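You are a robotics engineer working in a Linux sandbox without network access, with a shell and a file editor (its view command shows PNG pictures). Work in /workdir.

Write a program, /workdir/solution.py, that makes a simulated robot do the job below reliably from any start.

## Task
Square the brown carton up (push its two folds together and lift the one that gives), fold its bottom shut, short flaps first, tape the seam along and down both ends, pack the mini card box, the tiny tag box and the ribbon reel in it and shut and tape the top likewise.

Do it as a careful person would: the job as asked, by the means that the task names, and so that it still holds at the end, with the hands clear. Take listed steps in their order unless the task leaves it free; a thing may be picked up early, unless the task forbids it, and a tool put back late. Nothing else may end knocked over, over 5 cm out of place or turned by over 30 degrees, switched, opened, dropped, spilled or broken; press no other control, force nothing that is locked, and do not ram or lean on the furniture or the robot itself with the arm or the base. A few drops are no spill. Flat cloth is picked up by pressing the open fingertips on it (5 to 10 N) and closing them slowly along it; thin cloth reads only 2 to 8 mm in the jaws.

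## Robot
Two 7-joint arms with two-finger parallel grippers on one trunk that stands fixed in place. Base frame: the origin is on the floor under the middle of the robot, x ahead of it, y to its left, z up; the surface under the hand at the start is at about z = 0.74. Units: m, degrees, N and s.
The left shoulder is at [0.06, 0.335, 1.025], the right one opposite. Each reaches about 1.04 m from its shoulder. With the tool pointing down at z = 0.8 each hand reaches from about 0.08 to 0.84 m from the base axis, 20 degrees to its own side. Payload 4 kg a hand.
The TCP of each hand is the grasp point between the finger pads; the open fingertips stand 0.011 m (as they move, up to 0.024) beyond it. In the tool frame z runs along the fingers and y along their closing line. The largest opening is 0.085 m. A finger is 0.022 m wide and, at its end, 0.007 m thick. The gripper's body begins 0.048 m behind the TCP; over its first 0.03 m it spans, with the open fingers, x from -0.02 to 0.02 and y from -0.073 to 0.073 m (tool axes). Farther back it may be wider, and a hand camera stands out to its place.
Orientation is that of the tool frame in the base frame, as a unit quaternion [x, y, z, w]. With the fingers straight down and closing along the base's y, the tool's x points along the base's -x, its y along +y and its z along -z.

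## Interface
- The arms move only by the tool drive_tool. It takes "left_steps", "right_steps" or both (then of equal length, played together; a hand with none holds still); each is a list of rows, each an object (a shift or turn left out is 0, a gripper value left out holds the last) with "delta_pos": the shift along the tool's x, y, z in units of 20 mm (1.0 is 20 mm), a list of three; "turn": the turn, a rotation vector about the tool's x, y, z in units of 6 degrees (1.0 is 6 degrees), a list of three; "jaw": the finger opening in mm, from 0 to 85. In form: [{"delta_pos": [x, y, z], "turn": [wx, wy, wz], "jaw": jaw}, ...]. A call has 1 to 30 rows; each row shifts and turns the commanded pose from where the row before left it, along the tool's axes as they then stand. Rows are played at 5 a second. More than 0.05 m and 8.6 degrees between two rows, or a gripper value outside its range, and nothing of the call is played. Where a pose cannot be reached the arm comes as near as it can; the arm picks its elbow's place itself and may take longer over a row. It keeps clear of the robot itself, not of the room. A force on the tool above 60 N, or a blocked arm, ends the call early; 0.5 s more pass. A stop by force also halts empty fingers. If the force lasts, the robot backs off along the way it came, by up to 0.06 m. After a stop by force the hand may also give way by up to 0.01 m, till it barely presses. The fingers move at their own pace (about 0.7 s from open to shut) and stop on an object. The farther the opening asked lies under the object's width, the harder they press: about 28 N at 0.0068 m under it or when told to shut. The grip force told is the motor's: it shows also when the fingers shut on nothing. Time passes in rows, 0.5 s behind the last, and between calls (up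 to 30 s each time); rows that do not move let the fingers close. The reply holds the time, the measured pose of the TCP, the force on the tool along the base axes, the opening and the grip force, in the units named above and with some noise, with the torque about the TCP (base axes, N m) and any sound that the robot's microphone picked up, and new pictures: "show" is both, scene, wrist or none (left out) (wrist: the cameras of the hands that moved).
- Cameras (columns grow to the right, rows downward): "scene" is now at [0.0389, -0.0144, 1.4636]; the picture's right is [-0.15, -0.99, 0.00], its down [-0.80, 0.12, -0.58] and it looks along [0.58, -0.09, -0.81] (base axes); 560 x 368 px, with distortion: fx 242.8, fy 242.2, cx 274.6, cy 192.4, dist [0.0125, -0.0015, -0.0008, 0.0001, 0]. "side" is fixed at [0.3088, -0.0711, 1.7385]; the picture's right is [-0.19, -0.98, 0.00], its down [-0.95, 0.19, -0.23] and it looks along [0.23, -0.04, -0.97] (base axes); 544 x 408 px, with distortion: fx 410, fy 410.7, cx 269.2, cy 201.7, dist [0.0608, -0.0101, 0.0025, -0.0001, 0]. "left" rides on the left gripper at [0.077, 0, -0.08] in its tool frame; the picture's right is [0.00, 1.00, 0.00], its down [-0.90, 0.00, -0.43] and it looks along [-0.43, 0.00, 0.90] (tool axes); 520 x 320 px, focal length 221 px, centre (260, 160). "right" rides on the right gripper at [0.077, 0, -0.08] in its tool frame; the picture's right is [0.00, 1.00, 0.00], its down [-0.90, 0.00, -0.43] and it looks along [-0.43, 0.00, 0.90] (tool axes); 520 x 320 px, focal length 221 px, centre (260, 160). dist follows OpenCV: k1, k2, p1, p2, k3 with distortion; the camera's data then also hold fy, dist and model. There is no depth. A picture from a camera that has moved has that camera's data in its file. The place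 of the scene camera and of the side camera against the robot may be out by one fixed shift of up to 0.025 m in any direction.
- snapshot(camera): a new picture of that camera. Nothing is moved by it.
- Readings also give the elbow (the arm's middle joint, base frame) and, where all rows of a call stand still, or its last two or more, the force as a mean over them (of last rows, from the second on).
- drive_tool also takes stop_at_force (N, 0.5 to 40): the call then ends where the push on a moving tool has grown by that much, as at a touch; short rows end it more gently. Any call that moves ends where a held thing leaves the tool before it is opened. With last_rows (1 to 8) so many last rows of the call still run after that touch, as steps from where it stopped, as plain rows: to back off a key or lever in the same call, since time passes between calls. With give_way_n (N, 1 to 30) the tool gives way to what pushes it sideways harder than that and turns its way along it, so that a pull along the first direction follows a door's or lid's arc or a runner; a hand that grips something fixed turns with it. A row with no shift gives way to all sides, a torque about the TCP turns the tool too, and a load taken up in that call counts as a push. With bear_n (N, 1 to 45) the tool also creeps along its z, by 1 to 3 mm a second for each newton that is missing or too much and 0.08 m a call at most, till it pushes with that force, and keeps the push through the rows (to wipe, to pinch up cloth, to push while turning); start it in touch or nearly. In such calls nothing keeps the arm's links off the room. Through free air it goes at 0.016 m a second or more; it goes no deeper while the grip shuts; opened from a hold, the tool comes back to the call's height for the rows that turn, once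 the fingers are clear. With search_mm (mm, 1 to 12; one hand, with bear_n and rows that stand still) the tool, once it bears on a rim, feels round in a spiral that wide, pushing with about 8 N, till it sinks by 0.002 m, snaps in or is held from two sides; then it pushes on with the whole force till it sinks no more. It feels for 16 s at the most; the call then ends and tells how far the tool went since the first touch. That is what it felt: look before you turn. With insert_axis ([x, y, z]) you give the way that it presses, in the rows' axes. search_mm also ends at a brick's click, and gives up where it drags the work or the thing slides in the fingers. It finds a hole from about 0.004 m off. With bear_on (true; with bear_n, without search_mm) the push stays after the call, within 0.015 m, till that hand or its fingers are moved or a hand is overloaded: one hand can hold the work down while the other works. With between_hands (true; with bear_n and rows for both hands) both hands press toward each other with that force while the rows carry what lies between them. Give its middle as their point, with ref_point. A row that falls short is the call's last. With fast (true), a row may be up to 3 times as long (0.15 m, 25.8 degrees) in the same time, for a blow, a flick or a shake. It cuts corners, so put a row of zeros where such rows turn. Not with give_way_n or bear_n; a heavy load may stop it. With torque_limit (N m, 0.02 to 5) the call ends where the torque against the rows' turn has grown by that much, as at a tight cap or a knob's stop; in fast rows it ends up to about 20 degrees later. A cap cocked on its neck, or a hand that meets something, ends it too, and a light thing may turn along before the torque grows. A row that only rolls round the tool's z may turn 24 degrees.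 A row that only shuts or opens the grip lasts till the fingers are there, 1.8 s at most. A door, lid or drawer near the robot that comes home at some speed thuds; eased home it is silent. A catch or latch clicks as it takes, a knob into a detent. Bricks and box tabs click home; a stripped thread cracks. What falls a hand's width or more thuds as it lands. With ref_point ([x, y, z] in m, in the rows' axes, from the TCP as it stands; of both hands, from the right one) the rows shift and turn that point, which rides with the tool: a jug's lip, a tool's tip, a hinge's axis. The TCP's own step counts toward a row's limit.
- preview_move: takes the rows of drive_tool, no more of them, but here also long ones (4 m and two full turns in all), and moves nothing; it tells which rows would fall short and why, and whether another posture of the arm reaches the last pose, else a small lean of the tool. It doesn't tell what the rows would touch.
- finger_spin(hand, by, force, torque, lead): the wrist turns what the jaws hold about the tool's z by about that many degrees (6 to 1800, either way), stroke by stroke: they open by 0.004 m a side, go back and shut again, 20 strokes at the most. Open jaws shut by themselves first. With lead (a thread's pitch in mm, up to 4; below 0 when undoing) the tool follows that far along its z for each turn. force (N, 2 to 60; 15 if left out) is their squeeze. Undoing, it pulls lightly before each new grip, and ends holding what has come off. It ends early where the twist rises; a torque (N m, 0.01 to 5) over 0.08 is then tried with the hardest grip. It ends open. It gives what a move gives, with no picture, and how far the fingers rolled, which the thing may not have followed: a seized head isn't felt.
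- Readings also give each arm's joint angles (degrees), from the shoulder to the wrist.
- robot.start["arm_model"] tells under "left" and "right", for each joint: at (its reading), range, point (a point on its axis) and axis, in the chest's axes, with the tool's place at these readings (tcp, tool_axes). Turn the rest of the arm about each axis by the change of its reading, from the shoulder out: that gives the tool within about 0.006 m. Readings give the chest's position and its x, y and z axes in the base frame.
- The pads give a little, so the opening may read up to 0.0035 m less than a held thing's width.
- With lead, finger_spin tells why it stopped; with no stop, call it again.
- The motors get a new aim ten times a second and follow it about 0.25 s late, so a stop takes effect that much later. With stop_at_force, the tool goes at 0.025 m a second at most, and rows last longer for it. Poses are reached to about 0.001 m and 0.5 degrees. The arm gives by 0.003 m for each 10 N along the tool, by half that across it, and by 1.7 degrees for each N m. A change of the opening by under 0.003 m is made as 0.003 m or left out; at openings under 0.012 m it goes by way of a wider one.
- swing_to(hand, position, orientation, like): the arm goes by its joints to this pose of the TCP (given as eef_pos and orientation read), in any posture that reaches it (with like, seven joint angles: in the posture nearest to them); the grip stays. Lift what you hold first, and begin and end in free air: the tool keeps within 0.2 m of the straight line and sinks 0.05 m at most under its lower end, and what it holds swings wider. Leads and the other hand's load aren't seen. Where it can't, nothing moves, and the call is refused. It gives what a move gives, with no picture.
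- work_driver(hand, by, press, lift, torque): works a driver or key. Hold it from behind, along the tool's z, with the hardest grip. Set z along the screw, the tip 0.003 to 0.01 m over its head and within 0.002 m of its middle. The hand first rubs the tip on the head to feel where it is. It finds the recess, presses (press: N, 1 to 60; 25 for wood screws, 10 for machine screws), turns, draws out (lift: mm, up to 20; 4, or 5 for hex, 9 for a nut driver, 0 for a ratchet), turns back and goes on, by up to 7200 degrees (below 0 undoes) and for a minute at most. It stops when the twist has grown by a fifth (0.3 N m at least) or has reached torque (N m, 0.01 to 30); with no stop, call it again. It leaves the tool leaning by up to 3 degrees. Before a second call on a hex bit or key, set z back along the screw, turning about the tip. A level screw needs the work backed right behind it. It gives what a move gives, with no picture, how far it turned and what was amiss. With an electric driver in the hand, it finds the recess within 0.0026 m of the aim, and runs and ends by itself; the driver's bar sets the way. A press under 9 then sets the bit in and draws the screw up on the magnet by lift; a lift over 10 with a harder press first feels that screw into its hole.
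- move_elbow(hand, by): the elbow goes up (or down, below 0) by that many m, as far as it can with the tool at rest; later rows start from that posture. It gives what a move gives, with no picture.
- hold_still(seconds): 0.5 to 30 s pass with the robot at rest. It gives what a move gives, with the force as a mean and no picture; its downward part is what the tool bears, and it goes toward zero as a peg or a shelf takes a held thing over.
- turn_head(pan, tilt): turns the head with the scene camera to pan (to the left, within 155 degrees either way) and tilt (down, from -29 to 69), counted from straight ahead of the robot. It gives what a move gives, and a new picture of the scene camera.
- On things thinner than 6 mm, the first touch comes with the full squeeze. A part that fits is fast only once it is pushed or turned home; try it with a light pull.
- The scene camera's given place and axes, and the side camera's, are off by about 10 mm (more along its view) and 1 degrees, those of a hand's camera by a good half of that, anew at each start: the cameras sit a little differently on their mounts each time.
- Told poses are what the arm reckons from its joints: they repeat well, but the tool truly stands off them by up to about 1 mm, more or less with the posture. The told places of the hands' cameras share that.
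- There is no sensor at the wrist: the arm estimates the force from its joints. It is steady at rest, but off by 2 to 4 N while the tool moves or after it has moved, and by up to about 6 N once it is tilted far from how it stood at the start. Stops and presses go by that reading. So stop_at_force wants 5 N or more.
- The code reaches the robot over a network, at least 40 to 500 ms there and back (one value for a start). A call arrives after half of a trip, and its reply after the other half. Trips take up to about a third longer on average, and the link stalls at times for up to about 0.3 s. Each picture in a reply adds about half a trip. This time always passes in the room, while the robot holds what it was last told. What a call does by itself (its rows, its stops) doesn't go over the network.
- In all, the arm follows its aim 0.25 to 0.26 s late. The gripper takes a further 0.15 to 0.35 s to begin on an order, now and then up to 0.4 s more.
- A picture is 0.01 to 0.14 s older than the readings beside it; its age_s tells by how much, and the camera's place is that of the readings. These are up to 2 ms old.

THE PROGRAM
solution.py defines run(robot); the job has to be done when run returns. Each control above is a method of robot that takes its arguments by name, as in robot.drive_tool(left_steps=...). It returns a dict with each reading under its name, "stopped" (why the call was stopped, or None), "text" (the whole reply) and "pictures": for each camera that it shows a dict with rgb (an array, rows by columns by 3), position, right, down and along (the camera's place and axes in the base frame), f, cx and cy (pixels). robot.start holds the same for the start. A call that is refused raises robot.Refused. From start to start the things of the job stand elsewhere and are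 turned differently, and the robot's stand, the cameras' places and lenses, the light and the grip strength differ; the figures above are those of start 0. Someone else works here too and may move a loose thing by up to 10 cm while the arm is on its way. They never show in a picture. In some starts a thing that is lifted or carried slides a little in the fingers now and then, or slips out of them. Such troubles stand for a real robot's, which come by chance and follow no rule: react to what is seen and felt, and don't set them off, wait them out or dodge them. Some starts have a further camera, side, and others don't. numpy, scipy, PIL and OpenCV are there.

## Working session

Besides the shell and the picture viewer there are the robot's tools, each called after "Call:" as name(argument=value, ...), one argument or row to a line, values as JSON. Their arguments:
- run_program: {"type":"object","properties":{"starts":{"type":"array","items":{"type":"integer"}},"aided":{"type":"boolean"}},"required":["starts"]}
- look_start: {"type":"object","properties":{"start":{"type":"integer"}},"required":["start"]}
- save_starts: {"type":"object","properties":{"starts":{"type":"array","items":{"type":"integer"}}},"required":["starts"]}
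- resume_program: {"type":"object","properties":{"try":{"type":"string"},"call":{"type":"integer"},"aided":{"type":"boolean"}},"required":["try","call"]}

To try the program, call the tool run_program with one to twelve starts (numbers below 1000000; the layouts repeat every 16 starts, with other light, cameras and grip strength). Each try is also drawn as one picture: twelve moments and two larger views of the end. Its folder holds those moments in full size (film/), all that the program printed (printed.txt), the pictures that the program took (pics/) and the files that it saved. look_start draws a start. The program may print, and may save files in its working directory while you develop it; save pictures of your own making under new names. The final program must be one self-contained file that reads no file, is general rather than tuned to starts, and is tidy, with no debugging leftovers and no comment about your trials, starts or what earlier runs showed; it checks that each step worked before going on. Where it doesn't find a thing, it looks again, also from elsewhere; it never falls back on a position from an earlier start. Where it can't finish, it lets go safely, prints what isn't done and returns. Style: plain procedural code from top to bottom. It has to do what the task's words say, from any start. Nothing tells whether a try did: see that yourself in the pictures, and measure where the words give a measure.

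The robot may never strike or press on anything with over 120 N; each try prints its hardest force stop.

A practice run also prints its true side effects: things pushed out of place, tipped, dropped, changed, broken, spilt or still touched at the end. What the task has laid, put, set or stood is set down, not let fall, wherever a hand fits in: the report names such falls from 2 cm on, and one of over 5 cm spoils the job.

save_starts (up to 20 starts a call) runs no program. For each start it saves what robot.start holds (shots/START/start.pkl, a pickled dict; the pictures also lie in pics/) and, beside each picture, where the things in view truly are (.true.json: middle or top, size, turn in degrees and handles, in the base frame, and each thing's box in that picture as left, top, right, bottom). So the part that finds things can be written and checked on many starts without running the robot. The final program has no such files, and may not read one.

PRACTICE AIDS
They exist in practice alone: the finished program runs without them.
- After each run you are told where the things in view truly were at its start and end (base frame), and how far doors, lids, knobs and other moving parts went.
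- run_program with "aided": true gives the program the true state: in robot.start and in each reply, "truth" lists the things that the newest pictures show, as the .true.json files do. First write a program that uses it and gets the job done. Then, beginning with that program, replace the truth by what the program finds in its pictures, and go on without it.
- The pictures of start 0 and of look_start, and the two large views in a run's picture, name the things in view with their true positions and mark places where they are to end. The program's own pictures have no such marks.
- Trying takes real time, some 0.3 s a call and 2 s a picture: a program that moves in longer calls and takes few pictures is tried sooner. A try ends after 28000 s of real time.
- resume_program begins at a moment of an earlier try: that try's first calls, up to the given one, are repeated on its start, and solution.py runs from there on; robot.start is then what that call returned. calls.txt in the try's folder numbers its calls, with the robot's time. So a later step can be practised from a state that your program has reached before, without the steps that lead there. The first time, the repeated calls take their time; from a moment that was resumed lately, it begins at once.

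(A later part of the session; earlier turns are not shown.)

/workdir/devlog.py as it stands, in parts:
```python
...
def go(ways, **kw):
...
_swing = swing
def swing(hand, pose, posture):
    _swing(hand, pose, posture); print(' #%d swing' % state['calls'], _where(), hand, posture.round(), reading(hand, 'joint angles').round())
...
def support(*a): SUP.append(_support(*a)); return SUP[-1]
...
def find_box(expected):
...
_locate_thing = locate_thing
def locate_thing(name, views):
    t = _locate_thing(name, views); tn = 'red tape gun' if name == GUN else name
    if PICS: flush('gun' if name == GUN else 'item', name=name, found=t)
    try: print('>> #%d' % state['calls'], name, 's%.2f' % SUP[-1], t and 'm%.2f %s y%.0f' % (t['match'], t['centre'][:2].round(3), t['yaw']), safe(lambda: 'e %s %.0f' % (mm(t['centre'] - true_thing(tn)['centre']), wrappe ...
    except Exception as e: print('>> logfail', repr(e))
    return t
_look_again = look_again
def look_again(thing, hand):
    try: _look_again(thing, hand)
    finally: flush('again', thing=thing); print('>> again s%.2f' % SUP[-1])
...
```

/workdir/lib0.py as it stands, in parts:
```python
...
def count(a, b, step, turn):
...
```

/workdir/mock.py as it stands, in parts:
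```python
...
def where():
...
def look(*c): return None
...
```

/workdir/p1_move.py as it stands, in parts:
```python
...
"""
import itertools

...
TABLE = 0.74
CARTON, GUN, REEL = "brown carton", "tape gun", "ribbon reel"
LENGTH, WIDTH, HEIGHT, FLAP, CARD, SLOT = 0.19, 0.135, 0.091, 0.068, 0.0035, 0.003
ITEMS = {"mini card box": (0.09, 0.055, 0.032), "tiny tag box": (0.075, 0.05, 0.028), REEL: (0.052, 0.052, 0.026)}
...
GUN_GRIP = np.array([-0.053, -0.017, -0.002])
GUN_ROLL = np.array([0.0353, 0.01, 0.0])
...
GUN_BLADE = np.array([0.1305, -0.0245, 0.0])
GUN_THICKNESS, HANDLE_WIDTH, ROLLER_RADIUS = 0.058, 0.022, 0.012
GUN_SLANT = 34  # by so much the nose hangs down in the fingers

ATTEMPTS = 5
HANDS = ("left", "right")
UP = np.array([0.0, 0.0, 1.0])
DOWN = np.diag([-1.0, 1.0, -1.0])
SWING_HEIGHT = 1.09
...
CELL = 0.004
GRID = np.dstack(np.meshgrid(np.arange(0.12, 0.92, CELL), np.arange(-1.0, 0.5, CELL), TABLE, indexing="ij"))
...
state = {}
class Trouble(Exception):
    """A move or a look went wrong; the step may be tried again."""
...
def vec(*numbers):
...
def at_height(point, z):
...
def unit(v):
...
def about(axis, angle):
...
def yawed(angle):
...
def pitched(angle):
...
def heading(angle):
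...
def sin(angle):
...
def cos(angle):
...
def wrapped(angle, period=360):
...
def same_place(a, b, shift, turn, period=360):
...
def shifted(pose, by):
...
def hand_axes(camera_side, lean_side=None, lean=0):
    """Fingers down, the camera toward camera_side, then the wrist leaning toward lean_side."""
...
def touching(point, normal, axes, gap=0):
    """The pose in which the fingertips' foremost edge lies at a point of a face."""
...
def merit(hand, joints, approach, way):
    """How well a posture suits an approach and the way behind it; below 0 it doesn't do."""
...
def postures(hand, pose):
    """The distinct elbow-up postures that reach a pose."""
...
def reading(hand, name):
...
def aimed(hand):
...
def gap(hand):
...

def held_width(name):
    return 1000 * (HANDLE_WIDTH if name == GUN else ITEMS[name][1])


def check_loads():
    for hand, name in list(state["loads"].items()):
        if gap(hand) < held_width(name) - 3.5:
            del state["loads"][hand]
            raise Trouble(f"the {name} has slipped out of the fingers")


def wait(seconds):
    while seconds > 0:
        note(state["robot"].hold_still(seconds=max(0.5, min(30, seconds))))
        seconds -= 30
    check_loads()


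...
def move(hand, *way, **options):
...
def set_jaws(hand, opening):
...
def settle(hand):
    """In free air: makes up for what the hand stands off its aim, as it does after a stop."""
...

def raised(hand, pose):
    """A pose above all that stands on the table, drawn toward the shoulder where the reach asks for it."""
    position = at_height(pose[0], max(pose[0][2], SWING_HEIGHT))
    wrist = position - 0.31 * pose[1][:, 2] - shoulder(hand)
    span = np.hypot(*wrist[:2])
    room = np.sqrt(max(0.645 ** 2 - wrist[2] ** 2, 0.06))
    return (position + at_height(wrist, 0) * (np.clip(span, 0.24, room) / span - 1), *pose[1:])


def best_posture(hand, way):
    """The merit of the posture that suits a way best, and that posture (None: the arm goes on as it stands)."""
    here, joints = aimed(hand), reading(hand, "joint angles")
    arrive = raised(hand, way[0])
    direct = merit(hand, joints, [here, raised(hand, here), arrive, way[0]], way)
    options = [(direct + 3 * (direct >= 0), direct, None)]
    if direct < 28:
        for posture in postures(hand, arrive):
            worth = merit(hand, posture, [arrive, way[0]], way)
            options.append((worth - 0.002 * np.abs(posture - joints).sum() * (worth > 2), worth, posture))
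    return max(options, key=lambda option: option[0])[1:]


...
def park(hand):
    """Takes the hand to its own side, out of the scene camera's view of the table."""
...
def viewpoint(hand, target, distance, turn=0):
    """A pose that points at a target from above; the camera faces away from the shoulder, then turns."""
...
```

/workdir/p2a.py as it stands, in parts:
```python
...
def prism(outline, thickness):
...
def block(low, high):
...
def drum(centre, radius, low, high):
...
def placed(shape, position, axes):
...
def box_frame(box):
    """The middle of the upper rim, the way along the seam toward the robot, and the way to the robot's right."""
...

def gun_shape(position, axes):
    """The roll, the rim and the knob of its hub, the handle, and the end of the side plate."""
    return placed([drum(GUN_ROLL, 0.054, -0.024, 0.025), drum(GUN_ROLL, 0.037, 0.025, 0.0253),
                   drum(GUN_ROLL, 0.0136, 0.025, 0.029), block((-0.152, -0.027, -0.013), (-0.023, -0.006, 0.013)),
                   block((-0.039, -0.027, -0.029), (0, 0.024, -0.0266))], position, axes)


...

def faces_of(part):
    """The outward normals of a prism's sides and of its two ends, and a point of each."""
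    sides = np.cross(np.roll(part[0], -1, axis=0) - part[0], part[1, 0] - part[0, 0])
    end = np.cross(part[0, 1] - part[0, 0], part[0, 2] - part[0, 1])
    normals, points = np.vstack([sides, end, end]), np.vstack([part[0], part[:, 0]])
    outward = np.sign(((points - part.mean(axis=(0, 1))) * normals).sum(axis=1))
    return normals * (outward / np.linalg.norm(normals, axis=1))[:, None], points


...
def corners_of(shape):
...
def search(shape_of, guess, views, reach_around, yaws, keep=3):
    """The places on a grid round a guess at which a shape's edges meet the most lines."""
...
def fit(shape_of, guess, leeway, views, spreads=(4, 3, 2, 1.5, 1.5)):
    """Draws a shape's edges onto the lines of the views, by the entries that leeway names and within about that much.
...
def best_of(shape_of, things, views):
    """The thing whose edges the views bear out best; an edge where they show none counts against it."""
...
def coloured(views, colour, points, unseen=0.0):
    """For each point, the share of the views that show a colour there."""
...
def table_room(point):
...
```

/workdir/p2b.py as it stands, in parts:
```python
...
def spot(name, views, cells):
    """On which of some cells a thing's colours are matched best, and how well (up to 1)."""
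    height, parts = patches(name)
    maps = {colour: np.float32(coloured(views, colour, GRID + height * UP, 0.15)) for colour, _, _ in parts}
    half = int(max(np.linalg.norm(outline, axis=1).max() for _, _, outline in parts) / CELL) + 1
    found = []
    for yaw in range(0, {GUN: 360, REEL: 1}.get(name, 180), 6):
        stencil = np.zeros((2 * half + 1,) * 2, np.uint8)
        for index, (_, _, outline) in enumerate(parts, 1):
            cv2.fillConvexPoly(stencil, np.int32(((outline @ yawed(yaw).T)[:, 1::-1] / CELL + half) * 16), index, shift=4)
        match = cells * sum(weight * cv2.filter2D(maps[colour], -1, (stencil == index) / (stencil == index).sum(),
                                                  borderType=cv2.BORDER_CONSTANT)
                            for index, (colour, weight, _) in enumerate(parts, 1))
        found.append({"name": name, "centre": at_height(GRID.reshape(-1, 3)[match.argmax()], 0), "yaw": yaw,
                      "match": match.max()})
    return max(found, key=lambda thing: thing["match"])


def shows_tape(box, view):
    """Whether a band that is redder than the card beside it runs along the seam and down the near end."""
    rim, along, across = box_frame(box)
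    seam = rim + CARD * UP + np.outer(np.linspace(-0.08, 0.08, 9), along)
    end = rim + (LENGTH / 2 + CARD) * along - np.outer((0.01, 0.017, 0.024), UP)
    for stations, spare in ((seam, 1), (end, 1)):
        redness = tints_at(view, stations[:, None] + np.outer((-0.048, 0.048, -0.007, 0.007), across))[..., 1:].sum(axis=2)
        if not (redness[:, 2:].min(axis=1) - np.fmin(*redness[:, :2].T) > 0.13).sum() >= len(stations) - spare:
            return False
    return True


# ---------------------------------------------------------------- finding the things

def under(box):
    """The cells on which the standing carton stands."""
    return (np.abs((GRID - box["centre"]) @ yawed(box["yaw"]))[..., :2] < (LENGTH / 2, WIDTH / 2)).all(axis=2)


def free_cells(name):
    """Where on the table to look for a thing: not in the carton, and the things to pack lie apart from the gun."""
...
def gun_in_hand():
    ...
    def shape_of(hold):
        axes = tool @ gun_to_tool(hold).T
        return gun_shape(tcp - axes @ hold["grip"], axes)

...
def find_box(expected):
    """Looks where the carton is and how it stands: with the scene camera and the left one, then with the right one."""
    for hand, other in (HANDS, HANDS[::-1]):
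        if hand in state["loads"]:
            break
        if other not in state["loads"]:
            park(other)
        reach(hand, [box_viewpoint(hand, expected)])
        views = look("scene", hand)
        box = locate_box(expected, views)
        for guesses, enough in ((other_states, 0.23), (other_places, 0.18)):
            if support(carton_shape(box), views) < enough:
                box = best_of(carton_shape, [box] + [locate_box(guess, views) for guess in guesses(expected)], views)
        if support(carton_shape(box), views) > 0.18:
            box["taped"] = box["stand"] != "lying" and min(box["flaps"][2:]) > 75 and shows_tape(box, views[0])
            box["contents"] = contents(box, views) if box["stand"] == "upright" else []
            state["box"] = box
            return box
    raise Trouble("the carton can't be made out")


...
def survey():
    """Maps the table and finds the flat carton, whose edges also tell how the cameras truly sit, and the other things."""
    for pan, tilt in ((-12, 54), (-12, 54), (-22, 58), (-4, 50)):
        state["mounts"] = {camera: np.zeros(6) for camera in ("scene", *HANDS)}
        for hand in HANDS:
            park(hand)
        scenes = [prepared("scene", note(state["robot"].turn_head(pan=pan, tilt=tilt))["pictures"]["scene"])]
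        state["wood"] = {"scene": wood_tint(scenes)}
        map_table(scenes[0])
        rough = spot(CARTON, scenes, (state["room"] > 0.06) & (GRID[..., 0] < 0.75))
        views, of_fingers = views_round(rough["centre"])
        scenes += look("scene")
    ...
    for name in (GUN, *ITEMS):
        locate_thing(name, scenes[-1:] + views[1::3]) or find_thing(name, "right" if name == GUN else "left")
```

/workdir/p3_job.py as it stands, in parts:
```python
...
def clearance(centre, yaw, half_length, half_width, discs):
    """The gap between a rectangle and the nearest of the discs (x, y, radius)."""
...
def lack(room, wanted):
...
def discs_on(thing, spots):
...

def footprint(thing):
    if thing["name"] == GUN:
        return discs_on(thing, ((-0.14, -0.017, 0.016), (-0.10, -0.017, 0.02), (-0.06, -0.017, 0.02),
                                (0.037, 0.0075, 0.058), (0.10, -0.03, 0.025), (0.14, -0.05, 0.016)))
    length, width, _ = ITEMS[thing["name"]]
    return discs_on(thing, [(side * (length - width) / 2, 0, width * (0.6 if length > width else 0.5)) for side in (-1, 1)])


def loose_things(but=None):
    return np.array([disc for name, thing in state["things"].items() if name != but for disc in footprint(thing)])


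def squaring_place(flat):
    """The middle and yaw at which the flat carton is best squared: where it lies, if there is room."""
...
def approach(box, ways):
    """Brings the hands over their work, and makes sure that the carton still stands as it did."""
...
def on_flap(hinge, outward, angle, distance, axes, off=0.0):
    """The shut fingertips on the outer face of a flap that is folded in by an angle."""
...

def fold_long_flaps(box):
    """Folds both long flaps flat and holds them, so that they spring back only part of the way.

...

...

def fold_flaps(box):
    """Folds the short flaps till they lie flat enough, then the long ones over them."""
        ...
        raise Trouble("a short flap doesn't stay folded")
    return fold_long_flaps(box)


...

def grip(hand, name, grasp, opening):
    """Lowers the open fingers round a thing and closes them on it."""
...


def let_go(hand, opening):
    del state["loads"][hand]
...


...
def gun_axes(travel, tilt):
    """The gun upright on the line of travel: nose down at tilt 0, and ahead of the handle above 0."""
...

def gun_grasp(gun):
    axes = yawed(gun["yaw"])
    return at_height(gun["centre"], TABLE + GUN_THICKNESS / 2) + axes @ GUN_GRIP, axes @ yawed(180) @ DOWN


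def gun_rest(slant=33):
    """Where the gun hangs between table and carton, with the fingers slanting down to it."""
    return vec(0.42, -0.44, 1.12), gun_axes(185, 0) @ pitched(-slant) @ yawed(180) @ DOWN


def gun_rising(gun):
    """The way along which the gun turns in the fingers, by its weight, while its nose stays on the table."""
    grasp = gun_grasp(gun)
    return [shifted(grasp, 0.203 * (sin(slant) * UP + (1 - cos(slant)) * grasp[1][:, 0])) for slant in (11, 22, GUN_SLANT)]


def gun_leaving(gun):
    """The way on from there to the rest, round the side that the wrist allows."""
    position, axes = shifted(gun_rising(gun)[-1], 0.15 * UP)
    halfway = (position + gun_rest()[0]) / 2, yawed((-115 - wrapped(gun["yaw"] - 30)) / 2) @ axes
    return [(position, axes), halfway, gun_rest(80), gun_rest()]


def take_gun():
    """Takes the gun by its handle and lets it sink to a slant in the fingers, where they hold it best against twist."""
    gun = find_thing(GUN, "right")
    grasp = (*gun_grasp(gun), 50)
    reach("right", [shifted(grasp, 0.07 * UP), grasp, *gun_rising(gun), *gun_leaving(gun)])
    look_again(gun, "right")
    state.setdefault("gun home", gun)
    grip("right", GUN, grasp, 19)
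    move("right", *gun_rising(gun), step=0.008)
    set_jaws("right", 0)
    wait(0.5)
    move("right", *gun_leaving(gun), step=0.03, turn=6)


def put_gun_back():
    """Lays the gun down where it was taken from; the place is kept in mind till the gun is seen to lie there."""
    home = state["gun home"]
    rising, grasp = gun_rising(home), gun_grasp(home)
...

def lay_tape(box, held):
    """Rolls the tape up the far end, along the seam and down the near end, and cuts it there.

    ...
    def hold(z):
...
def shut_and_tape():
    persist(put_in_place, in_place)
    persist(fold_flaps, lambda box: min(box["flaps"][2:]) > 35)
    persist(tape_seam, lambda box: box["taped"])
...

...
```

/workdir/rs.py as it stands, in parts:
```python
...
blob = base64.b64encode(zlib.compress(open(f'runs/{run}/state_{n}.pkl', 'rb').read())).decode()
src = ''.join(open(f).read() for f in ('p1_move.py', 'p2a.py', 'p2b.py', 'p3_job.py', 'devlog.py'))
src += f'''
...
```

View /workdir/tmp/v.png

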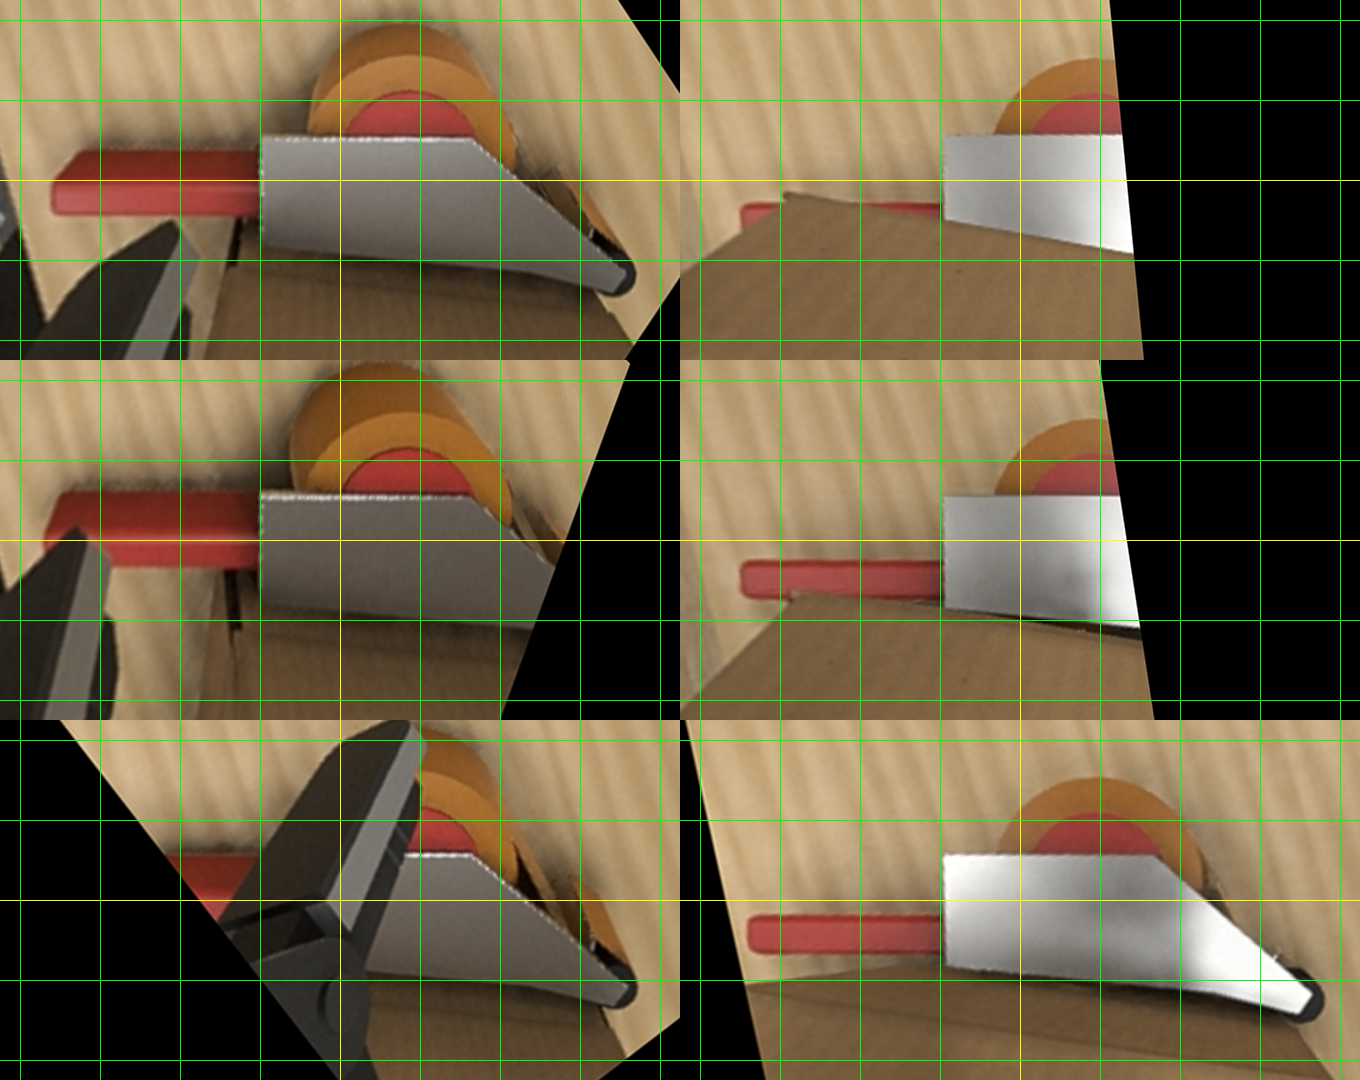

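```bash
cd /workdir; mkdir -p old/ctx11; cp p1_move.py p2a.py p2b.py p3_job.py old/ctx11/
python3 - <<'E'
import re
def sub(f,a,b,n=1):
    s=open(f).read(); assert s.count(a)>=1,(f,a); open(f,'w').write(s.replace(a,b) if n==0 else s.replace(a,b,n))
def cut(f,start,end,new):
    s=open(f).read(); i=s.index(start); j=s.index(end,i); open(f,'w').write(s[:i]+new+s[j:])
# ---- p1
sub('p1_move.py','''GUN_THICKNESS, HANDLE_WIDTH, ROLLER_RADIUS = 0.058, 0.022, 0.012
GUN_SLANT = 34  # by so much the nose hangs down in the fingers
''','''GUN_END = np.array([-0.136, -0.0165, 0.0])
GUN_THICKNESS, HANDLE_WIDTH, HANDLE_THICKNESS, ROLLER_RADIUS = 0.058, 0.022, 0.026, 0.012
GUN_SLANT = 34  # by so much the nose hangs down in the fingers

# How a thing may rest after a fall: rolled about its length, and with its front end down, by so many degrees.
RESTS = {GUN: ((180, -4), (-90, 48.5), (-90, -21.6), (90, -7)), REEL: ((90, 0),),
         "mini card box": ((90, 0), (0, 90)), "tiny tag box": ((90, 0), (0, 90))}
''')
cut('p1_move.py','def held_width','def wait(','''def check_loads():
    for hand, (name, width) in list(state["loads"].items()):
        if gap(hand) < width - 3.5:
            del state["loads"][hand]
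            raise Trouble(f"the {name} has slipped out of the fingers")


''')
sub('p1_move.py','def raised(hand, pose):','def raised(hand, pose, height=SWING_HEIGHT):')
sub('p1_move.py','max(pose[0][2], SWING_HEIGHT))','max(pose[0][2], height))')
cut('p1_move.py','def best_posture','def swing(','''def direct_way(hand, pose, height):
    return [raised(hand, aimed(hand), height), raised(hand, pose, height), pose]


def best_posture(hand, way, height=SWING_HEIGHT):
    """The merit of the posture that suits a way best, and that posture (None: the arm goes on as it stands)."""
    joints, arrive = reading(hand, "joint angles"), raised(hand, way[0])
    direct = merit(hand, joints, [aimed(hand), *direct_way(hand, way[0], height)], way)
    options = [(direct + 3 * (direct >= 0), direct, None)]
    if direct < 28:
        for posture in postures(hand, arrive):
            worth = merit(hand, posture, [arrive, way[0]], way)
            options.append((worth - 0.002 * np.abs(posture - joints).sum() * (worth > 2), worth, posture))
    return max(options, key=lambda option: option[0])[1:]


def reach(hand, way, height=SWING_HEIGHT):
    """Brings the hand from above to the way's first pose, in a posture from which it can follow the rest."""
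    worth, posture = best_posture(hand, way, height)
    if worth < 0:
        raise Trouble(f"the {hand} arm can't reach its work")
    if posture is None:
        move(hand, *direct_way(hand, way[0], height))
    else:
        if aimed(hand)[0][2] < SWING_HEIGHT - 0.01:
            move(hand, raised(hand, aimed(hand)), loosely=True)
        swing(hand, raised(hand, way[0]), posture)
        move(hand, way[0])
    settle(hand)


''')
# ---- p2a
cut('p2a.py','def gun_shape','def faces_of','''@functools.cache
def own_shape(name):
    """In its own axes: the gun (roll, hub, knob, handle, side plate), the reel (flanges, label), or a box and its lid."""
    if name == GUN:
        plate = [(-0.039, -0.032), (0.141, -0.053), (0.146, -0.048), (0.067, 0.022), (-0.039, 0.022)]
        return [drum(GUN_ROLL, 0.054, -0.024, 0.025), drum(GUN_ROLL, 0.037, -0.0243, 0.0253),
                drum(GUN_ROLL, 0.0136, 0.025, 0.029), block((-0.152, -0.027, -0.013), (-0.023, -0.006, 0.013)),
                prism(np.array([at_height(corner, -0.029) for corner in plate]), 0.0024 * UP)]
    x, y, z = vec(*ITEMS[name]) / 2
    if name == REEL:
        return [drum((0, 0), radius, top - 0.001, top) for radius, top in ((x, 0.001 - z), (x, z), (0.02, z + 0.0003))]
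    return [block((-x, -y, low), (x, y, high)) for low, high in ((-z, z - 0.012), (z - 0.012, z))]


def thing_pose(thing):
    """The middle and the axes of a thing that rests on the table."""
    roll, pitch = thing["rest"]
    axes = yawed(thing["yaw"]) @ pitched(pitch) @ about((1, 0, 0), roll)
    return at_height(thing["centre"], TABLE - (corners_of(own_shape(thing["name"])) @ axes[2]).min()), axes


def thing_shape(thing):
    return placed(own_shape(thing["name"]), *thing_pose(thing))


def lies_flat(thing):
    return not np.any(thing["rest"])


''')
sub('p1_move.py','import itertools','import functools\nimport itertools')
# ---- p2b
sub('p2b.py','''"yaw": yaw,
                      "match": match.max()})
    return max(found, key=lambda thing: thing["match"])
''','''"yaw": yaw,
                      "rest": (0, 0), "match": match.max()})
    return max(found, key=lambda thing: thing["match"])


def spot_fallen_gun(views, cells):
    """For each rest of a fallen gun: where its handle and its roll meet their colours best, and how well (up to 1)."""
    marks = {"red": np.linspace((-0.147, -0.017, 0), (-0.045, -0.017, 0), 7),
             "orange": GUN_ROLL + 0.047 * np.array([heading(angle) for angle in range(15, 180, 30)])}
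    layers = {colour: np.float32([coloured(views, colour, GRID + z * UP, 0.15) for z in np.arange(15) * 4 * CELL])
              for colour in marks}

    def best_place(rest, yaw):
        gun = {"name": GUN, "centre": np.zeros(3), "yaw": yaw, "rest": rest}
        (position, axes), match = thing_pose(gun), 0
        for colour, points in marks.items():
            for x, y, z in np.round((points @ axes.T + position - TABLE * UP) / CELL).astype(int):
                match = match + np.roll(layers[colour][(z + 2) // 4], (-x, -y), (0, 1))
        match = cv2.GaussianBlur(match, (0, 0), 1) * cells / 13
        return {**gun, "centre": at_height(GRID.reshape(-1, 3)[match.argmax()], 0), "match": match.max()}

    return [max((best_place(rest, yaw) for yaw in range(0, 360, 5)), key=lambda gun: gun["match"]) for rest in RESTS[GUN]]
''')
cut('p2b.py','def locate_thing','def look_again','''def sharpened(rough, views, turn):
    """A thing fitted to the lines near a rough guess, whose yaw may be out by some turn."""
    leeway = {"centre": (0.005, 0.005, 0), "yaw": 4, "rest": 0 if lies_flat(rough) else 3}
    starts = search(thing_shape, rough, views, 0.024, rough["yaw"] + np.arange(-turn, turn + 1, 3), 2)
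    return best_of(thing_shape, [fit(thing_shape, start, leeway, views) for start in [rough] + starts], views)


def locate_thing(name, views):
    """The gun or one of the things to pack as the views show it on the table, or None."""
    rough = spot(name, views, free_cells(name))
    thing = sharpened(rough, views, 15 * (name != REEL))
    if name in state["lifted"] and support(thing_shape(thing), views) < 0.27:
        fallen = ([sharpened(guess, views, 15) for guess in spot_fallen_gun(views, free_cells(name))] if name == GUN
                  else [sharpened({**rough, "rest": rest}, views, 90) for rest in RESTS[name]])
        thing = best_of(thing_shape, [thing] + fallen, views)
    if thing["match"] < 0.45 or support(thing_shape(thing), views) < (0.2 if name == GUN else 0.14):
        return None
    state["things"][name] = thing
    return thing


def look_at(place, hand, distance):
    """The hand camera's view of a place on the table, if the arm gets there."""
    pose = viewpoint(hand, at_height(place, TABLE + 0.03), distance)
    if best_posture(hand, [pose])[0] < 0:
        return []
    reach(hand, [pose])
    return look(hand)


def find_thing(name):
    """Looks for a thing where it was last seen, then where the scene camera shows it, then all over the table."""
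    hand, distance, sides = ("right", 0.29, (-0.55, -0.3, -0.05)) if name == GUN else ("left", 0.22, (0.1, -0.1, -0.3))
    if name in state["things"]:
        place = state["things"][name]["centre"]
        views = look_at(place, hand, distance)
        thing = views and locate_thing(name, views)
        if thing and lies_flat(thing) and np.linalg.norm(thing["centre"] - place) < 0.06:
            return thing
    for either in HANDS:
        park(either)
    scenes = look("scene")
    guesses = [spot(name, scenes, free_cells(name))] + (spot_fallen_gun(scenes, free_cells(name)) if name == GUN else [])
    likeliest = max(guesses, key=lambda guess: guess["match"])["centre"]
    for place in (likeliest, *itertools.product((0.42, 0.62), sides)):
        thing = locate_thing(name, scenes + look_at(place, hand, distance))
        if thing:
            return thing
    raise Trouble(f"the {name} is nowhere to be seen")


''')
sub('p2b.py','return gun_shape(tcp - axes @ hold["grip"], axes)','return placed(own_shape(GUN), tcp - axes @ hold["grip"], axes)')
sub('p2b.py','or find_thing(name, "right" if name == GUN else "left")','or find_thing(name)')
sub('p2b.py','''    """Whether a band that is redder than the card beside it runs along the seam and down the near end."""
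    rim, along, across = box_frame(box)
''','''    """Whether a band that is redder than the card beside it runs along the seam and down the near end."""
    rim, along, across = box_frame(box)
''')
sub('p2b.py','''    for stations, spare in ((seam, 1), (end, 1)):''','''    for stations in (seam, end):''')
sub('p2b.py','''        if not (redness[:, 2:].min(axis=1) - np.fmin(*redness[:, :2].T) > 0.13).sum() >= len(stations) - spare:''','''        if (redness[:, 2:].min(axis=1) - np.fmin(*redness[:, :2].T) > 0.13).sum() < len(stations) - 1:''')
sub('p2b.py','''            box["taped"] = box["stand"] != "lying" and min(box["flaps"][2:]) > 75 and shows_tape(box, views[0])
''','''            box["taped"] = box["stand"] != "lying" and min(box["flaps"][2:]) > 45 and shows_tape(box, views[0])
            if box["taped"]:
                box["flaps"] = (90, 90, 90, 90)
''')
# ---- p3
cut('p3_job.py','def fold_long_flaps','def fold_flaps','''def fold_long_flap(box, hand):
    """Folds the long flap on a hand's side flat and holds it, so that it springs back only part of the way.

    The other hand backs the carton meanwhile: two flaps folded at once would wedge the short ones between them.
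    """
    rim, along, across = box_frame(box)
    axes = {"left": hand_axes(-along, -across, 40), "right": hand_axes(across, across, 30)}
    side = HANDS.index(hand)
    other, first, outward = HANDS[1 - side], box["flaps"][2 + side], across * (2 * side - 1)

    def pose(angle, off=0.0, lift=0.0):
        return on_flap(rim + outward * WIDTH / 2 + lift * UP, outward, angle, 0.045, axes[hand], off)

    def backing(off, lift=0.0):
        return touching(rim - (WIDTH / 2 + CARD + off) * outward + (lift - 0.008) * UP, -outward, axes[other])

    arc, outside = [pose(angle) for angle in np.linspace(first, 88, 8)], pose(min(first, 0), 0.025, 0.06)
    ways = {hand: [outside, *arc], other: [backing(0.04, 0.1), backing(0.04), backing(0)]}
    approach(box, {either: ways[either] for either in HANDS})
    go({hand: [pose(first, 0.02)], other: [backing(0.04)]}, step=0.02)
    move(other, backing(0), step=0.008)
    jammed = move(hand, *arc, step=0.007, feel=30)
    if not jammed:
        move(hand, pose(90, -0.005), step=0.004)
        wait(20)
        move(hand, pose(75), pose(60), pose(45), step=0.015)
    go({hand: [pose(min(first, 30), 0.02, 0.02), outside], other: [backing(0.04), backing(0.04, 0.1)]}, step=0.02)
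    if jammed:
        raise Trouble("a long flap jams on the short ones")
    return {**box, "flaps": np.where(np.arange(4) == 2 + side, 52, box["flaps"])}


''')
sub('p3_job.py','''    return fold_long_flaps(box)
''','''    if box["flaps"][2] < 45:
        box = find_box(fold_long_flap(box, "left"))
    return fold_long_flap(box, "right") if box["flaps"][3] < 45 else box
''')
sub('p3_job.py','lambda box: min(box["flaps"][2:]) > 35','lambda box: min(box["flaps"][2:]) >= 45')
cut('p3_job.py','def footprint','def loose_things','''def footprint(thing):
    if thing["name"] == GUN:
        return discs_on(thing, ((-0.14, -0.017, 0.016), (-0.10, -0.017, 0.02), (-0.06, -0.017, 0.02),
                                (0.037, 0.0075, 0.058), (0.10, -0.03, 0.025), (0.14, -0.05, 0.016)))
    length, width, _ = ITEMS[thing["name"]]
    return discs_on(thing, [(side * (length - width) / 2, 0, width * (0.6 if length > width else 0.5)) for side in (-1, 1)])


def off_carton(box, discs):
    return clearance(box["centre"], box["yaw"], LENGTH / 2 + CARD, WIDTH / 2 + CARD, np.array(discs))


''')
cut('p3_job.py','def grip(','def let_go','''def grip(hand, name, grasp, width, squeeze):
    """Lowers the open fingers round a thing and closes them to so much under its width (both in mm)."""
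    if move(hand, grasp, step=0.008, feel=10):
        raise Trouble(f"the fingers met something over the {name}")
    set_jaws(hand, width - squeeze)
    wait(0.5)
    if abs(gap(hand) - width + 0.5) > 2.2:
        set_jaws(hand, grasp[2])
        raise Trouble(f"the fingers didn't close on the {name}")
    state["loads"][hand] = name, width
    state["lifted"].add(name)


''')
cut('p3_job.py','def gun_grasp','def lay_tape','''def gun_grasp(gun):
    position, axes = thing_pose(gun)
    return position + axes @ GUN_GRIP, axes @ yawed(180) @ DOWN


def gun_rest(gun, slant=33):
    """Where the gun hangs between table and carton, low over its own place, with the fingers slanting down to it."""
    place = np.clip(gun["centre"][:2], (0.42, -0.5), (0.52, -0.44))
    return at_height(place, TABLE + 0.32 - 0.0009 * slant), gun_axes(185, 0) @ pitched(-slant) @ yawed(180) @ DOWN


def gun_rising(gun):
    """The way along which the gun turns in the fingers, by its weight, while its nose stays on the table."""
    grasp = gun_grasp(gun)
    return [shifted(grasp, 0.203 * (sin(slant) * UP + (1 - cos(slant)) * grasp[1][:, 0])) for slant in (11, 22, GUN_SLANT)]


def gun_leaving(gun):
    """The way on from there to the rest."""
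    return [shifted(gun_rising(gun)[-1], 0.085 * UP), gun_rest(gun, 80), gun_rest(gun)]


def gun_way(gun):
    grasp = (*gun_grasp(gun), 50)
    return [shifted(grasp, 0.07 * UP), grasp, *gun_rising(gun), *gun_leaving(gun)]


def handy(gun, box):
    """Whether the gun lies so that it can be taken for taping."""
    return (lies_flat(gun) and abs(wrapped(gun["yaw"])) < 50 and off_carton(box, discs_on(gun, [(*GUN_GRIP[:2], 0.07)])) > 0
            and off_carton(box, footprint(gun)) > 0.005 and best_posture("right", gun_way(gun))[0] > 2)


def laying_places(box):
    """Places near its own at which the gun can be laid down: for each of some yaws, the roomiest."""
    home, (place, travel) = state["gun home"], state["place"]

    def cost(gun):
        discs = footprint(gun)
        crowding = sum(lack(off_carton(carton, discs), 0.08) for carton in (box, {"centre": place, "yaw": travel}))
        crowding += sum(lack(table_room(vec(x, y, 0)), radius) for x, y, radius in discs)
        return crowding + lack(gun["centre"][0], 0.5) / 3 + 0.1 * np.linalg.norm(gun["centre"] - home["centre"])

    shifts = [vec(x, y, 0) * 0.02 for x in range(-4, 7) for y in range(-4, 5)]
    return sorted((min(({**home, "centre": home["centre"] + shift, "yaw": yaw} for shift in shifts), key=cost)
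                   for yaw in (-10, 15, 40)), key=cost)


def relay_gun(gun, box):
    """Lifts a fallen gun by the end of its handle till it hangs, and lays it down again hub up.

    Pinched across its width, it turns in the fingers; pinched across its thickness, the hand goes down with it.
    """
    position, axes = thing_pose(gun)
    on_edge = abs(axes[2, 2]) < abs(axes[2, 1])
    pinch = 2 if on_edge else 1
    end = position + axes @ GUN_END
    end[2] = max(end[2], TABLE + 0.03)
    length, width = 0.295, 1000 * (HANDLE_THICKNESS if on_edge else HANDLE_WIDTH)

    def hand(line, nose, lean):
        """The fingers closing along a line and pointing down, or by the lean toward the nose."""
        side = unit(np.cross(UP, line))
        fingers = np.cross(side, line) * cos(lean) + side * np.sign(side @ nose) * sin(lean)
        return np.column_stack([np.cross(line, fingers), line, fingers])

    def lowering(goal, sign, height):
        """The poses in which the nose is on the table and the handle's end sinks from a height."""
        ahead = heading(goal["yaw"])
        nose = at_height(goal["centre"], TABLE) + 0.15 * ahead + GUN_END[1] * np.cross(UP, ahead)
        return [(nose + height * (UP * sin(angle) - ahead * cos(angle)) + 0.036 * cos(angle) * UP,
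                 about(np.cross(ahead, UP), 90 - angle if on_edge else angle / 5)
                 @ hand(sign * yawed(goal["yaw"]) @ pitched(90)[:, pinch], ahead, 0))
                for angle in np.linspace(90, 18 if on_edge else 0, 10)]

    def way(goal, sign, lean):
        grasp = (end, hand(sign * axes[:, pinch], axes[:, 0], lean), width + 24)
        hanging = at_height(end, TABLE + length + 0.05), hand(unit(at_height(grasp[1][:, 1], 0)), axes[:, 0], 0)
        lowered = lowering(goal, sign, length)
        over = shifted(lowered[0], 0.05 * UP)
        swung_back = over[0], about(heading(goal["yaw"] + 90), 0 if on_edge else 36) @ over[1]
        return [shifted(grasp, 0.06 * UP), grasp, hanging, swung_back, over, *lowered]

    options = list(itertools.product(laying_places(box), (1, -1), (15, -5, -25)))
    goal, sign, lean = max(options, key=lambda option: min(best_posture("right", way(*option))[0], 12))
    above, grasp, *aloft = way(goal, sign, lean)
    reach("right", [above, grasp, *aloft])
    grip("right", GUN, grasp, width, 3)
    state["relaying"] = True
    move("right", *aloft[:3], step=0.015, turn=5)
    move("right", shifted(aloft[2], -0.11 * UP), step=0.006, feel=6)
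    lowered = lowering(goal, sign, aimed("right")[0][2] - TABLE + 0.002)
    move("right", *lowered, step=0.01, turn=4)
    let_go("right", 85 if on_edge else 50)
    off = shifted(lowered[-1], -0.03 * on_edge * UP)
    move("right", off, shifted(off, -0.07 * off[1][:, 2]), step=0.008, loosely=True)
    state["things"][GUN] = goal


def handy_gun(box):
    """Finds the gun, and lays it down anew where it can't be taken as it lies."""
    gun = find_thing(GUN)
    state.setdefault("gun home", gun)
    if not handy(gun, box):
        relay_gun(gun, box)
        gun = find_thing(GUN)
    return gun


def take_gun(gun):
    """Takes the gun by its handle and lets it sink to a slant in the fingers, where they hold it best against twist."""
    way = gun_way(gun)
    reach("right", way)
    look_again(gun, "right")
    grip("right", GUN, way[1], 1000 * HANDLE_WIDTH, 3)
    move("right", *gun_rising(gun), step=0.008)
    set_jaws("right", 0)
    wait(0.5)
    move("right", *gun_leaving(gun), step=0.03, turn=6)


def put_gun_back():
    """Lays the gun down where it was taken from; the place is kept in mind till the gun is seen to lie there."""
    home = state["gun home"]
    rising, grasp = gun_rising(home), gun_grasp(home)
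    move("right", *gun_leaving(home)[::-1], shifted(rising[-1], 0.04 * UP), step=0.03, turn=6)
    move("right", *rising[::-1], shifted(grasp, 0.002 * UP), step=0.008)
    let_go("right", 50)
    move("right", shifted(grasp, 0.12 * UP))
    state["things"][GUN] = home
    gun = find_thing(GUN)
    if lies_flat(gun) and same_place(gun, home, 0.03, 15):
        del state["gun home"]


def return_gun(box):
    take_gun(handy_gun(box))
    put_gun_back()
    return box


''')
E
grep -n "held_width\|gun_rest\|find_thing\|take_gun" p3_job.py devlog.py mock.py; cat mock.py
```

```text
p3_job.py:392:def gun_rest(gun, slant=33):
p3_job.py:406:    return [shifted(gun_rising(gun)[-1], 0.085 * UP), gun_rest(gun, 80), gun_rest(gun)]
p3_job.py:488:    gun = find_thing(GUN)
p3_job.py:492:        gun = find_thing(GUN)
p3_job.py:496:def take_gun(gun):
p3_job.py:517:    gun = find_thing(GUN)
p3_job.py:523:    take_gun(handy_gun(box))
p3_job.py:597:    move("right", gun_pose(0.15, 0.05, -25), gun_rest(), step=0.025, turn=6)
p3_job.py:605:    take_gun()
p3_job.py:627:        return at_height(item["centre"], TABLE + grasp_height(name)) - 0.004 * heading(azimuth), axes, held_width(name) + 24
p3_job.py:659:    item = find_thing(name, "left")
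p3_job.py:662:        item = find_thing(name, "left")
p3_job.py:668:    grip("left", name, grasp, held_width(name) - 5)
mock.py:31:                if 'jaw' in r: s.gap[h]=22 if (r['jaw'] in(0,19) and 'take_gun' in where()) else r['jaw']+4.5 if 'grip' in where() else r['jaw']
import sys, pickle, json, numpy as np
from multiprocessing import Pool
exec(open('vdev.py').read()); cv2.setNumThreads(1); exec(open('clr.py').read())
def layout(s):
    th={}
    for c in ['scene','side','left','right']:
        try: j=json.load(open(f'shots/{s}/pics/000_{c}.true.json'))
        except Exception as e: continue
        for t in j['things']: th[t['name']]=t
    return th
def where():
    f=sys._getframe(); names=[]
    while f:
        if f.f_code.co_filename[:1]=='p' and f.f_code.co_name not in('go','move','move_both','swing','run','persist','approach','square_carton','pack_things','fold_flaps','tape_seam','square'): names.append(f.f_code.co_name)
        f=f.f_back
    return '.'.join(n for n in names[::-1] if n!='shut_and_tape')
class Robot:
    class Refused(Exception): pass
    def __init__(s,start):
        s.start=start; s.q={h:vec(*start[h+'_joint angles']) for h in HANDS}; s.gap={h:85 for h in HANDS}; s.t=0; s.low={}; s.near={}; s.swings=[]
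        s.p={h:(vec(*start[h+'_eef_pos']),Rotation.from_quat(start[h+'_orientation']).as_matrix()) for h in HANDS}
    def reply(s):
        r={'stopped':None,'text':'','time':s.t}
        for h in HANDS: r.update({h+'_eef_pos':s.p[h][0],h+'_orientation':Rotation.from_matrix(s.p[h][1]).as_quat(),h+'_joint angles':s.q[h],h+'_finger_gap':s.gap[h]/1000,h+'_force':[0,0,0],h+'_ft_torque':[0,0,0]})
        return r
    def drive_tool(s,**kw):
        for i in range(30):
          for h in HANDS:
            for r in kw.get(h+'_steps',[])[i:i+1]:
                p,R=s.p[h]; s.p[h]=(p+R@vec(*r['delta_pos'])*.02,R@Rotation.from_rotvec(np.radians(vec(*r['turn'])*6)).as_matrix())
                if 'jaw' in r: s.gap[h]=22 if (r['jaw'] in(0,19) and 'take_gun' in where()) else r['jaw']+4.5 if 'grip' in where() else r['jaw']
                q=inverse(h,s.p[h],s.q[h]); a=state['arms'][h]; k=where()+':'+h[0]
                if q is None:
                    s.low[k]=(-1,0); len(sys.argv)>1 and INFO.append("\n"+str((k,round(s.t),s.p[h][0].round(2),s.p[h][1][:,2].round(2),s.q[h].round()))); f=postures(h,s.p[h]); q=f[0] if f else s.q[h]
                else:
                    m=np.minimum(q-a['low'],a['high']-q); s.low[k]=min(s.low.get(k,(99,0)),(int(m.min()),int(m.argmin())+1))
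                if np.abs(q-s.q[h]).max()>20 and 'reach' not in k: s.low[k+'~']=min(s.low.get(k+'~',(0,0)),(-int(np.abs(q-s.q[h]).max()),int(np.abs(q-s.q[h]).argmax())+1))
                s.q[h]=q
                if i%3==0 and (h=='right' or 'right_steps' not in kw): s.near[k[:-2]]=min(s.near.get(k[:-2],(9,)),arm_gap(s.q['left'],s.q['right']))
        s.t+=.2*max(len(kw.get(h+'_steps',[])) for h in HANDS)+.8
        return s.reply()
    def swing_to(s,hand,position,orientation,like):
        for f in (.2,.4,.6,.8,1):
            q=dict(s.q); q[hand]=q[hand]+(vec(*like)-q[hand])*f; k=where()+'.swing'; s.near[k]=min(s.near.get(k,(9,)),arm_gap(q['left'],q['right']))
        s.t+=np.abs(vec(*like)-s.q[hand]).max()/50; s.ns=getattr(s,'ns',0)+1
        s.q[hand]=vec(*like); s.p[hand]=(vec(*position),Rotation.from_quat(orientation).as_matrix()); s.t+=1; k=where().replace('.reach','')+':'+hand[0]; s.swings+=[k]*(s.swings[-1:]!=[k]); return s.reply()
    def hold_still(s,seconds): s.t+=seconds; return s.reply()
def thing(n): t=T['red tape gun' if n==GUN else n]; return {'name':n,'centre':at_height(t['centre'],0),'yaw':t['yaw'],**OVER.get(n,{})}
OVER={}
def survey():
    keep=state['readings']; reset(); v=views_of(shot(S),('scene',)); state['readings']=keep
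    c=thing('brown carton'); flat={'stand':'lying','centre':c['centre']+.0675*heading(c['yaw']),'yaw':c['yaw'],'angle':2}
    g=search(carton_shape,flat,v,.06,[flat['yaw']],1)[0]; state['mounts']['scene'][:3]=(flat['centre']-g['centre'])@v[0]['axes']
    state['wood']={'scene':wood_tint(v)}; map_table(v[0])
    for h in HANDS: park(h)
    state['things']={n:thing(n) for n in (*ITEMS,GUN)}; state['box']=flat; sq=squaring_place(flat); B=working_place()
    INFO.append('sq %s->%s'%(np.r_[flat['centre'][:2],flat['yaw']].round(2),np.r_[sq[0][:2],sq[1]].round(2))); INFO.append('B %s %s room %.3f items %.3f'%(B[0][:2].round(2),B[1],table_room(B[0]),clearance(B[0],B[1],.1,.1,loose_things(GUN))))
    for h in HANDS:
        for a in (-120,0,120): reach(h,[viewpoint(h,at_height(flat['centre'],TABLE),.29,a)])
        park(h)
def find_box(box):
    if 'right' not in state['loads']: park('right')
    reach('left',[box_viewpoint('left',box)])
    state['box']={'taped':False,'contents':[],**box}; return state['box']
def glance(box,*h): return {**box,'taped':box.get('flaps',(0,))[0]==90}
_pack=pack
def pack(box,name,end): return {**_pack(box,name,end),'contents':[name]}
def locate_thing(n,v): return state['things'][n]
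def look(*c): return None
def look_again(*a): pass
def heard(s): return s=='rip'
import os; TAU=float(os.environ.get('TAU',34))
def gun_in_hand(): return {'slant':TAU,'grip':vec(-.061,-.017,-.005),'tool':pitched(-TAU)@yawed(180)@DOWN}
def push_at(*a): return 6
_print=print
def print(*a,**k):
    if k.get('flush'): _print(*a,**k)
    else: INFO.append('!! '+str(a[0]))
def one(s):
    global T,INFO,S; S=s; T=layout(s); INFO=[]; state.clear()
    r=Robot(pickle.load(open(f'shots/{s}/start.pkl','rb')))
    try: run(r)
    except Trouble as e:
        import traceback; INFO.append('TROUBLE %s in %s'%(e,[f.name for f in traceback.extract_tb(e.__traceback__)][2:]))
    return '%d t=%.0f %s\n     low: %s%s'%(s,r.t,' '.join(INFO),' '.join('%s=%d(q%d)'%(k,*v) for k,v in r.low.items() if v[0]<8)+'\n     near: '+' '.join('%s=%d(%s/%s)'%(k,v[0]*1000,*v[1:]) for k,v in r.near.items() if v[0]<.05),'\n     swings: '+' '.join(r.swings) if len(sys.argv)>1 else ' | %d swings'%r.ns)
if __name__=='__main__':
    for l in Pool(2).imap(one,[int(a) for a in sys.argv[1:]] or range(16)): print(l,flush=True)
```

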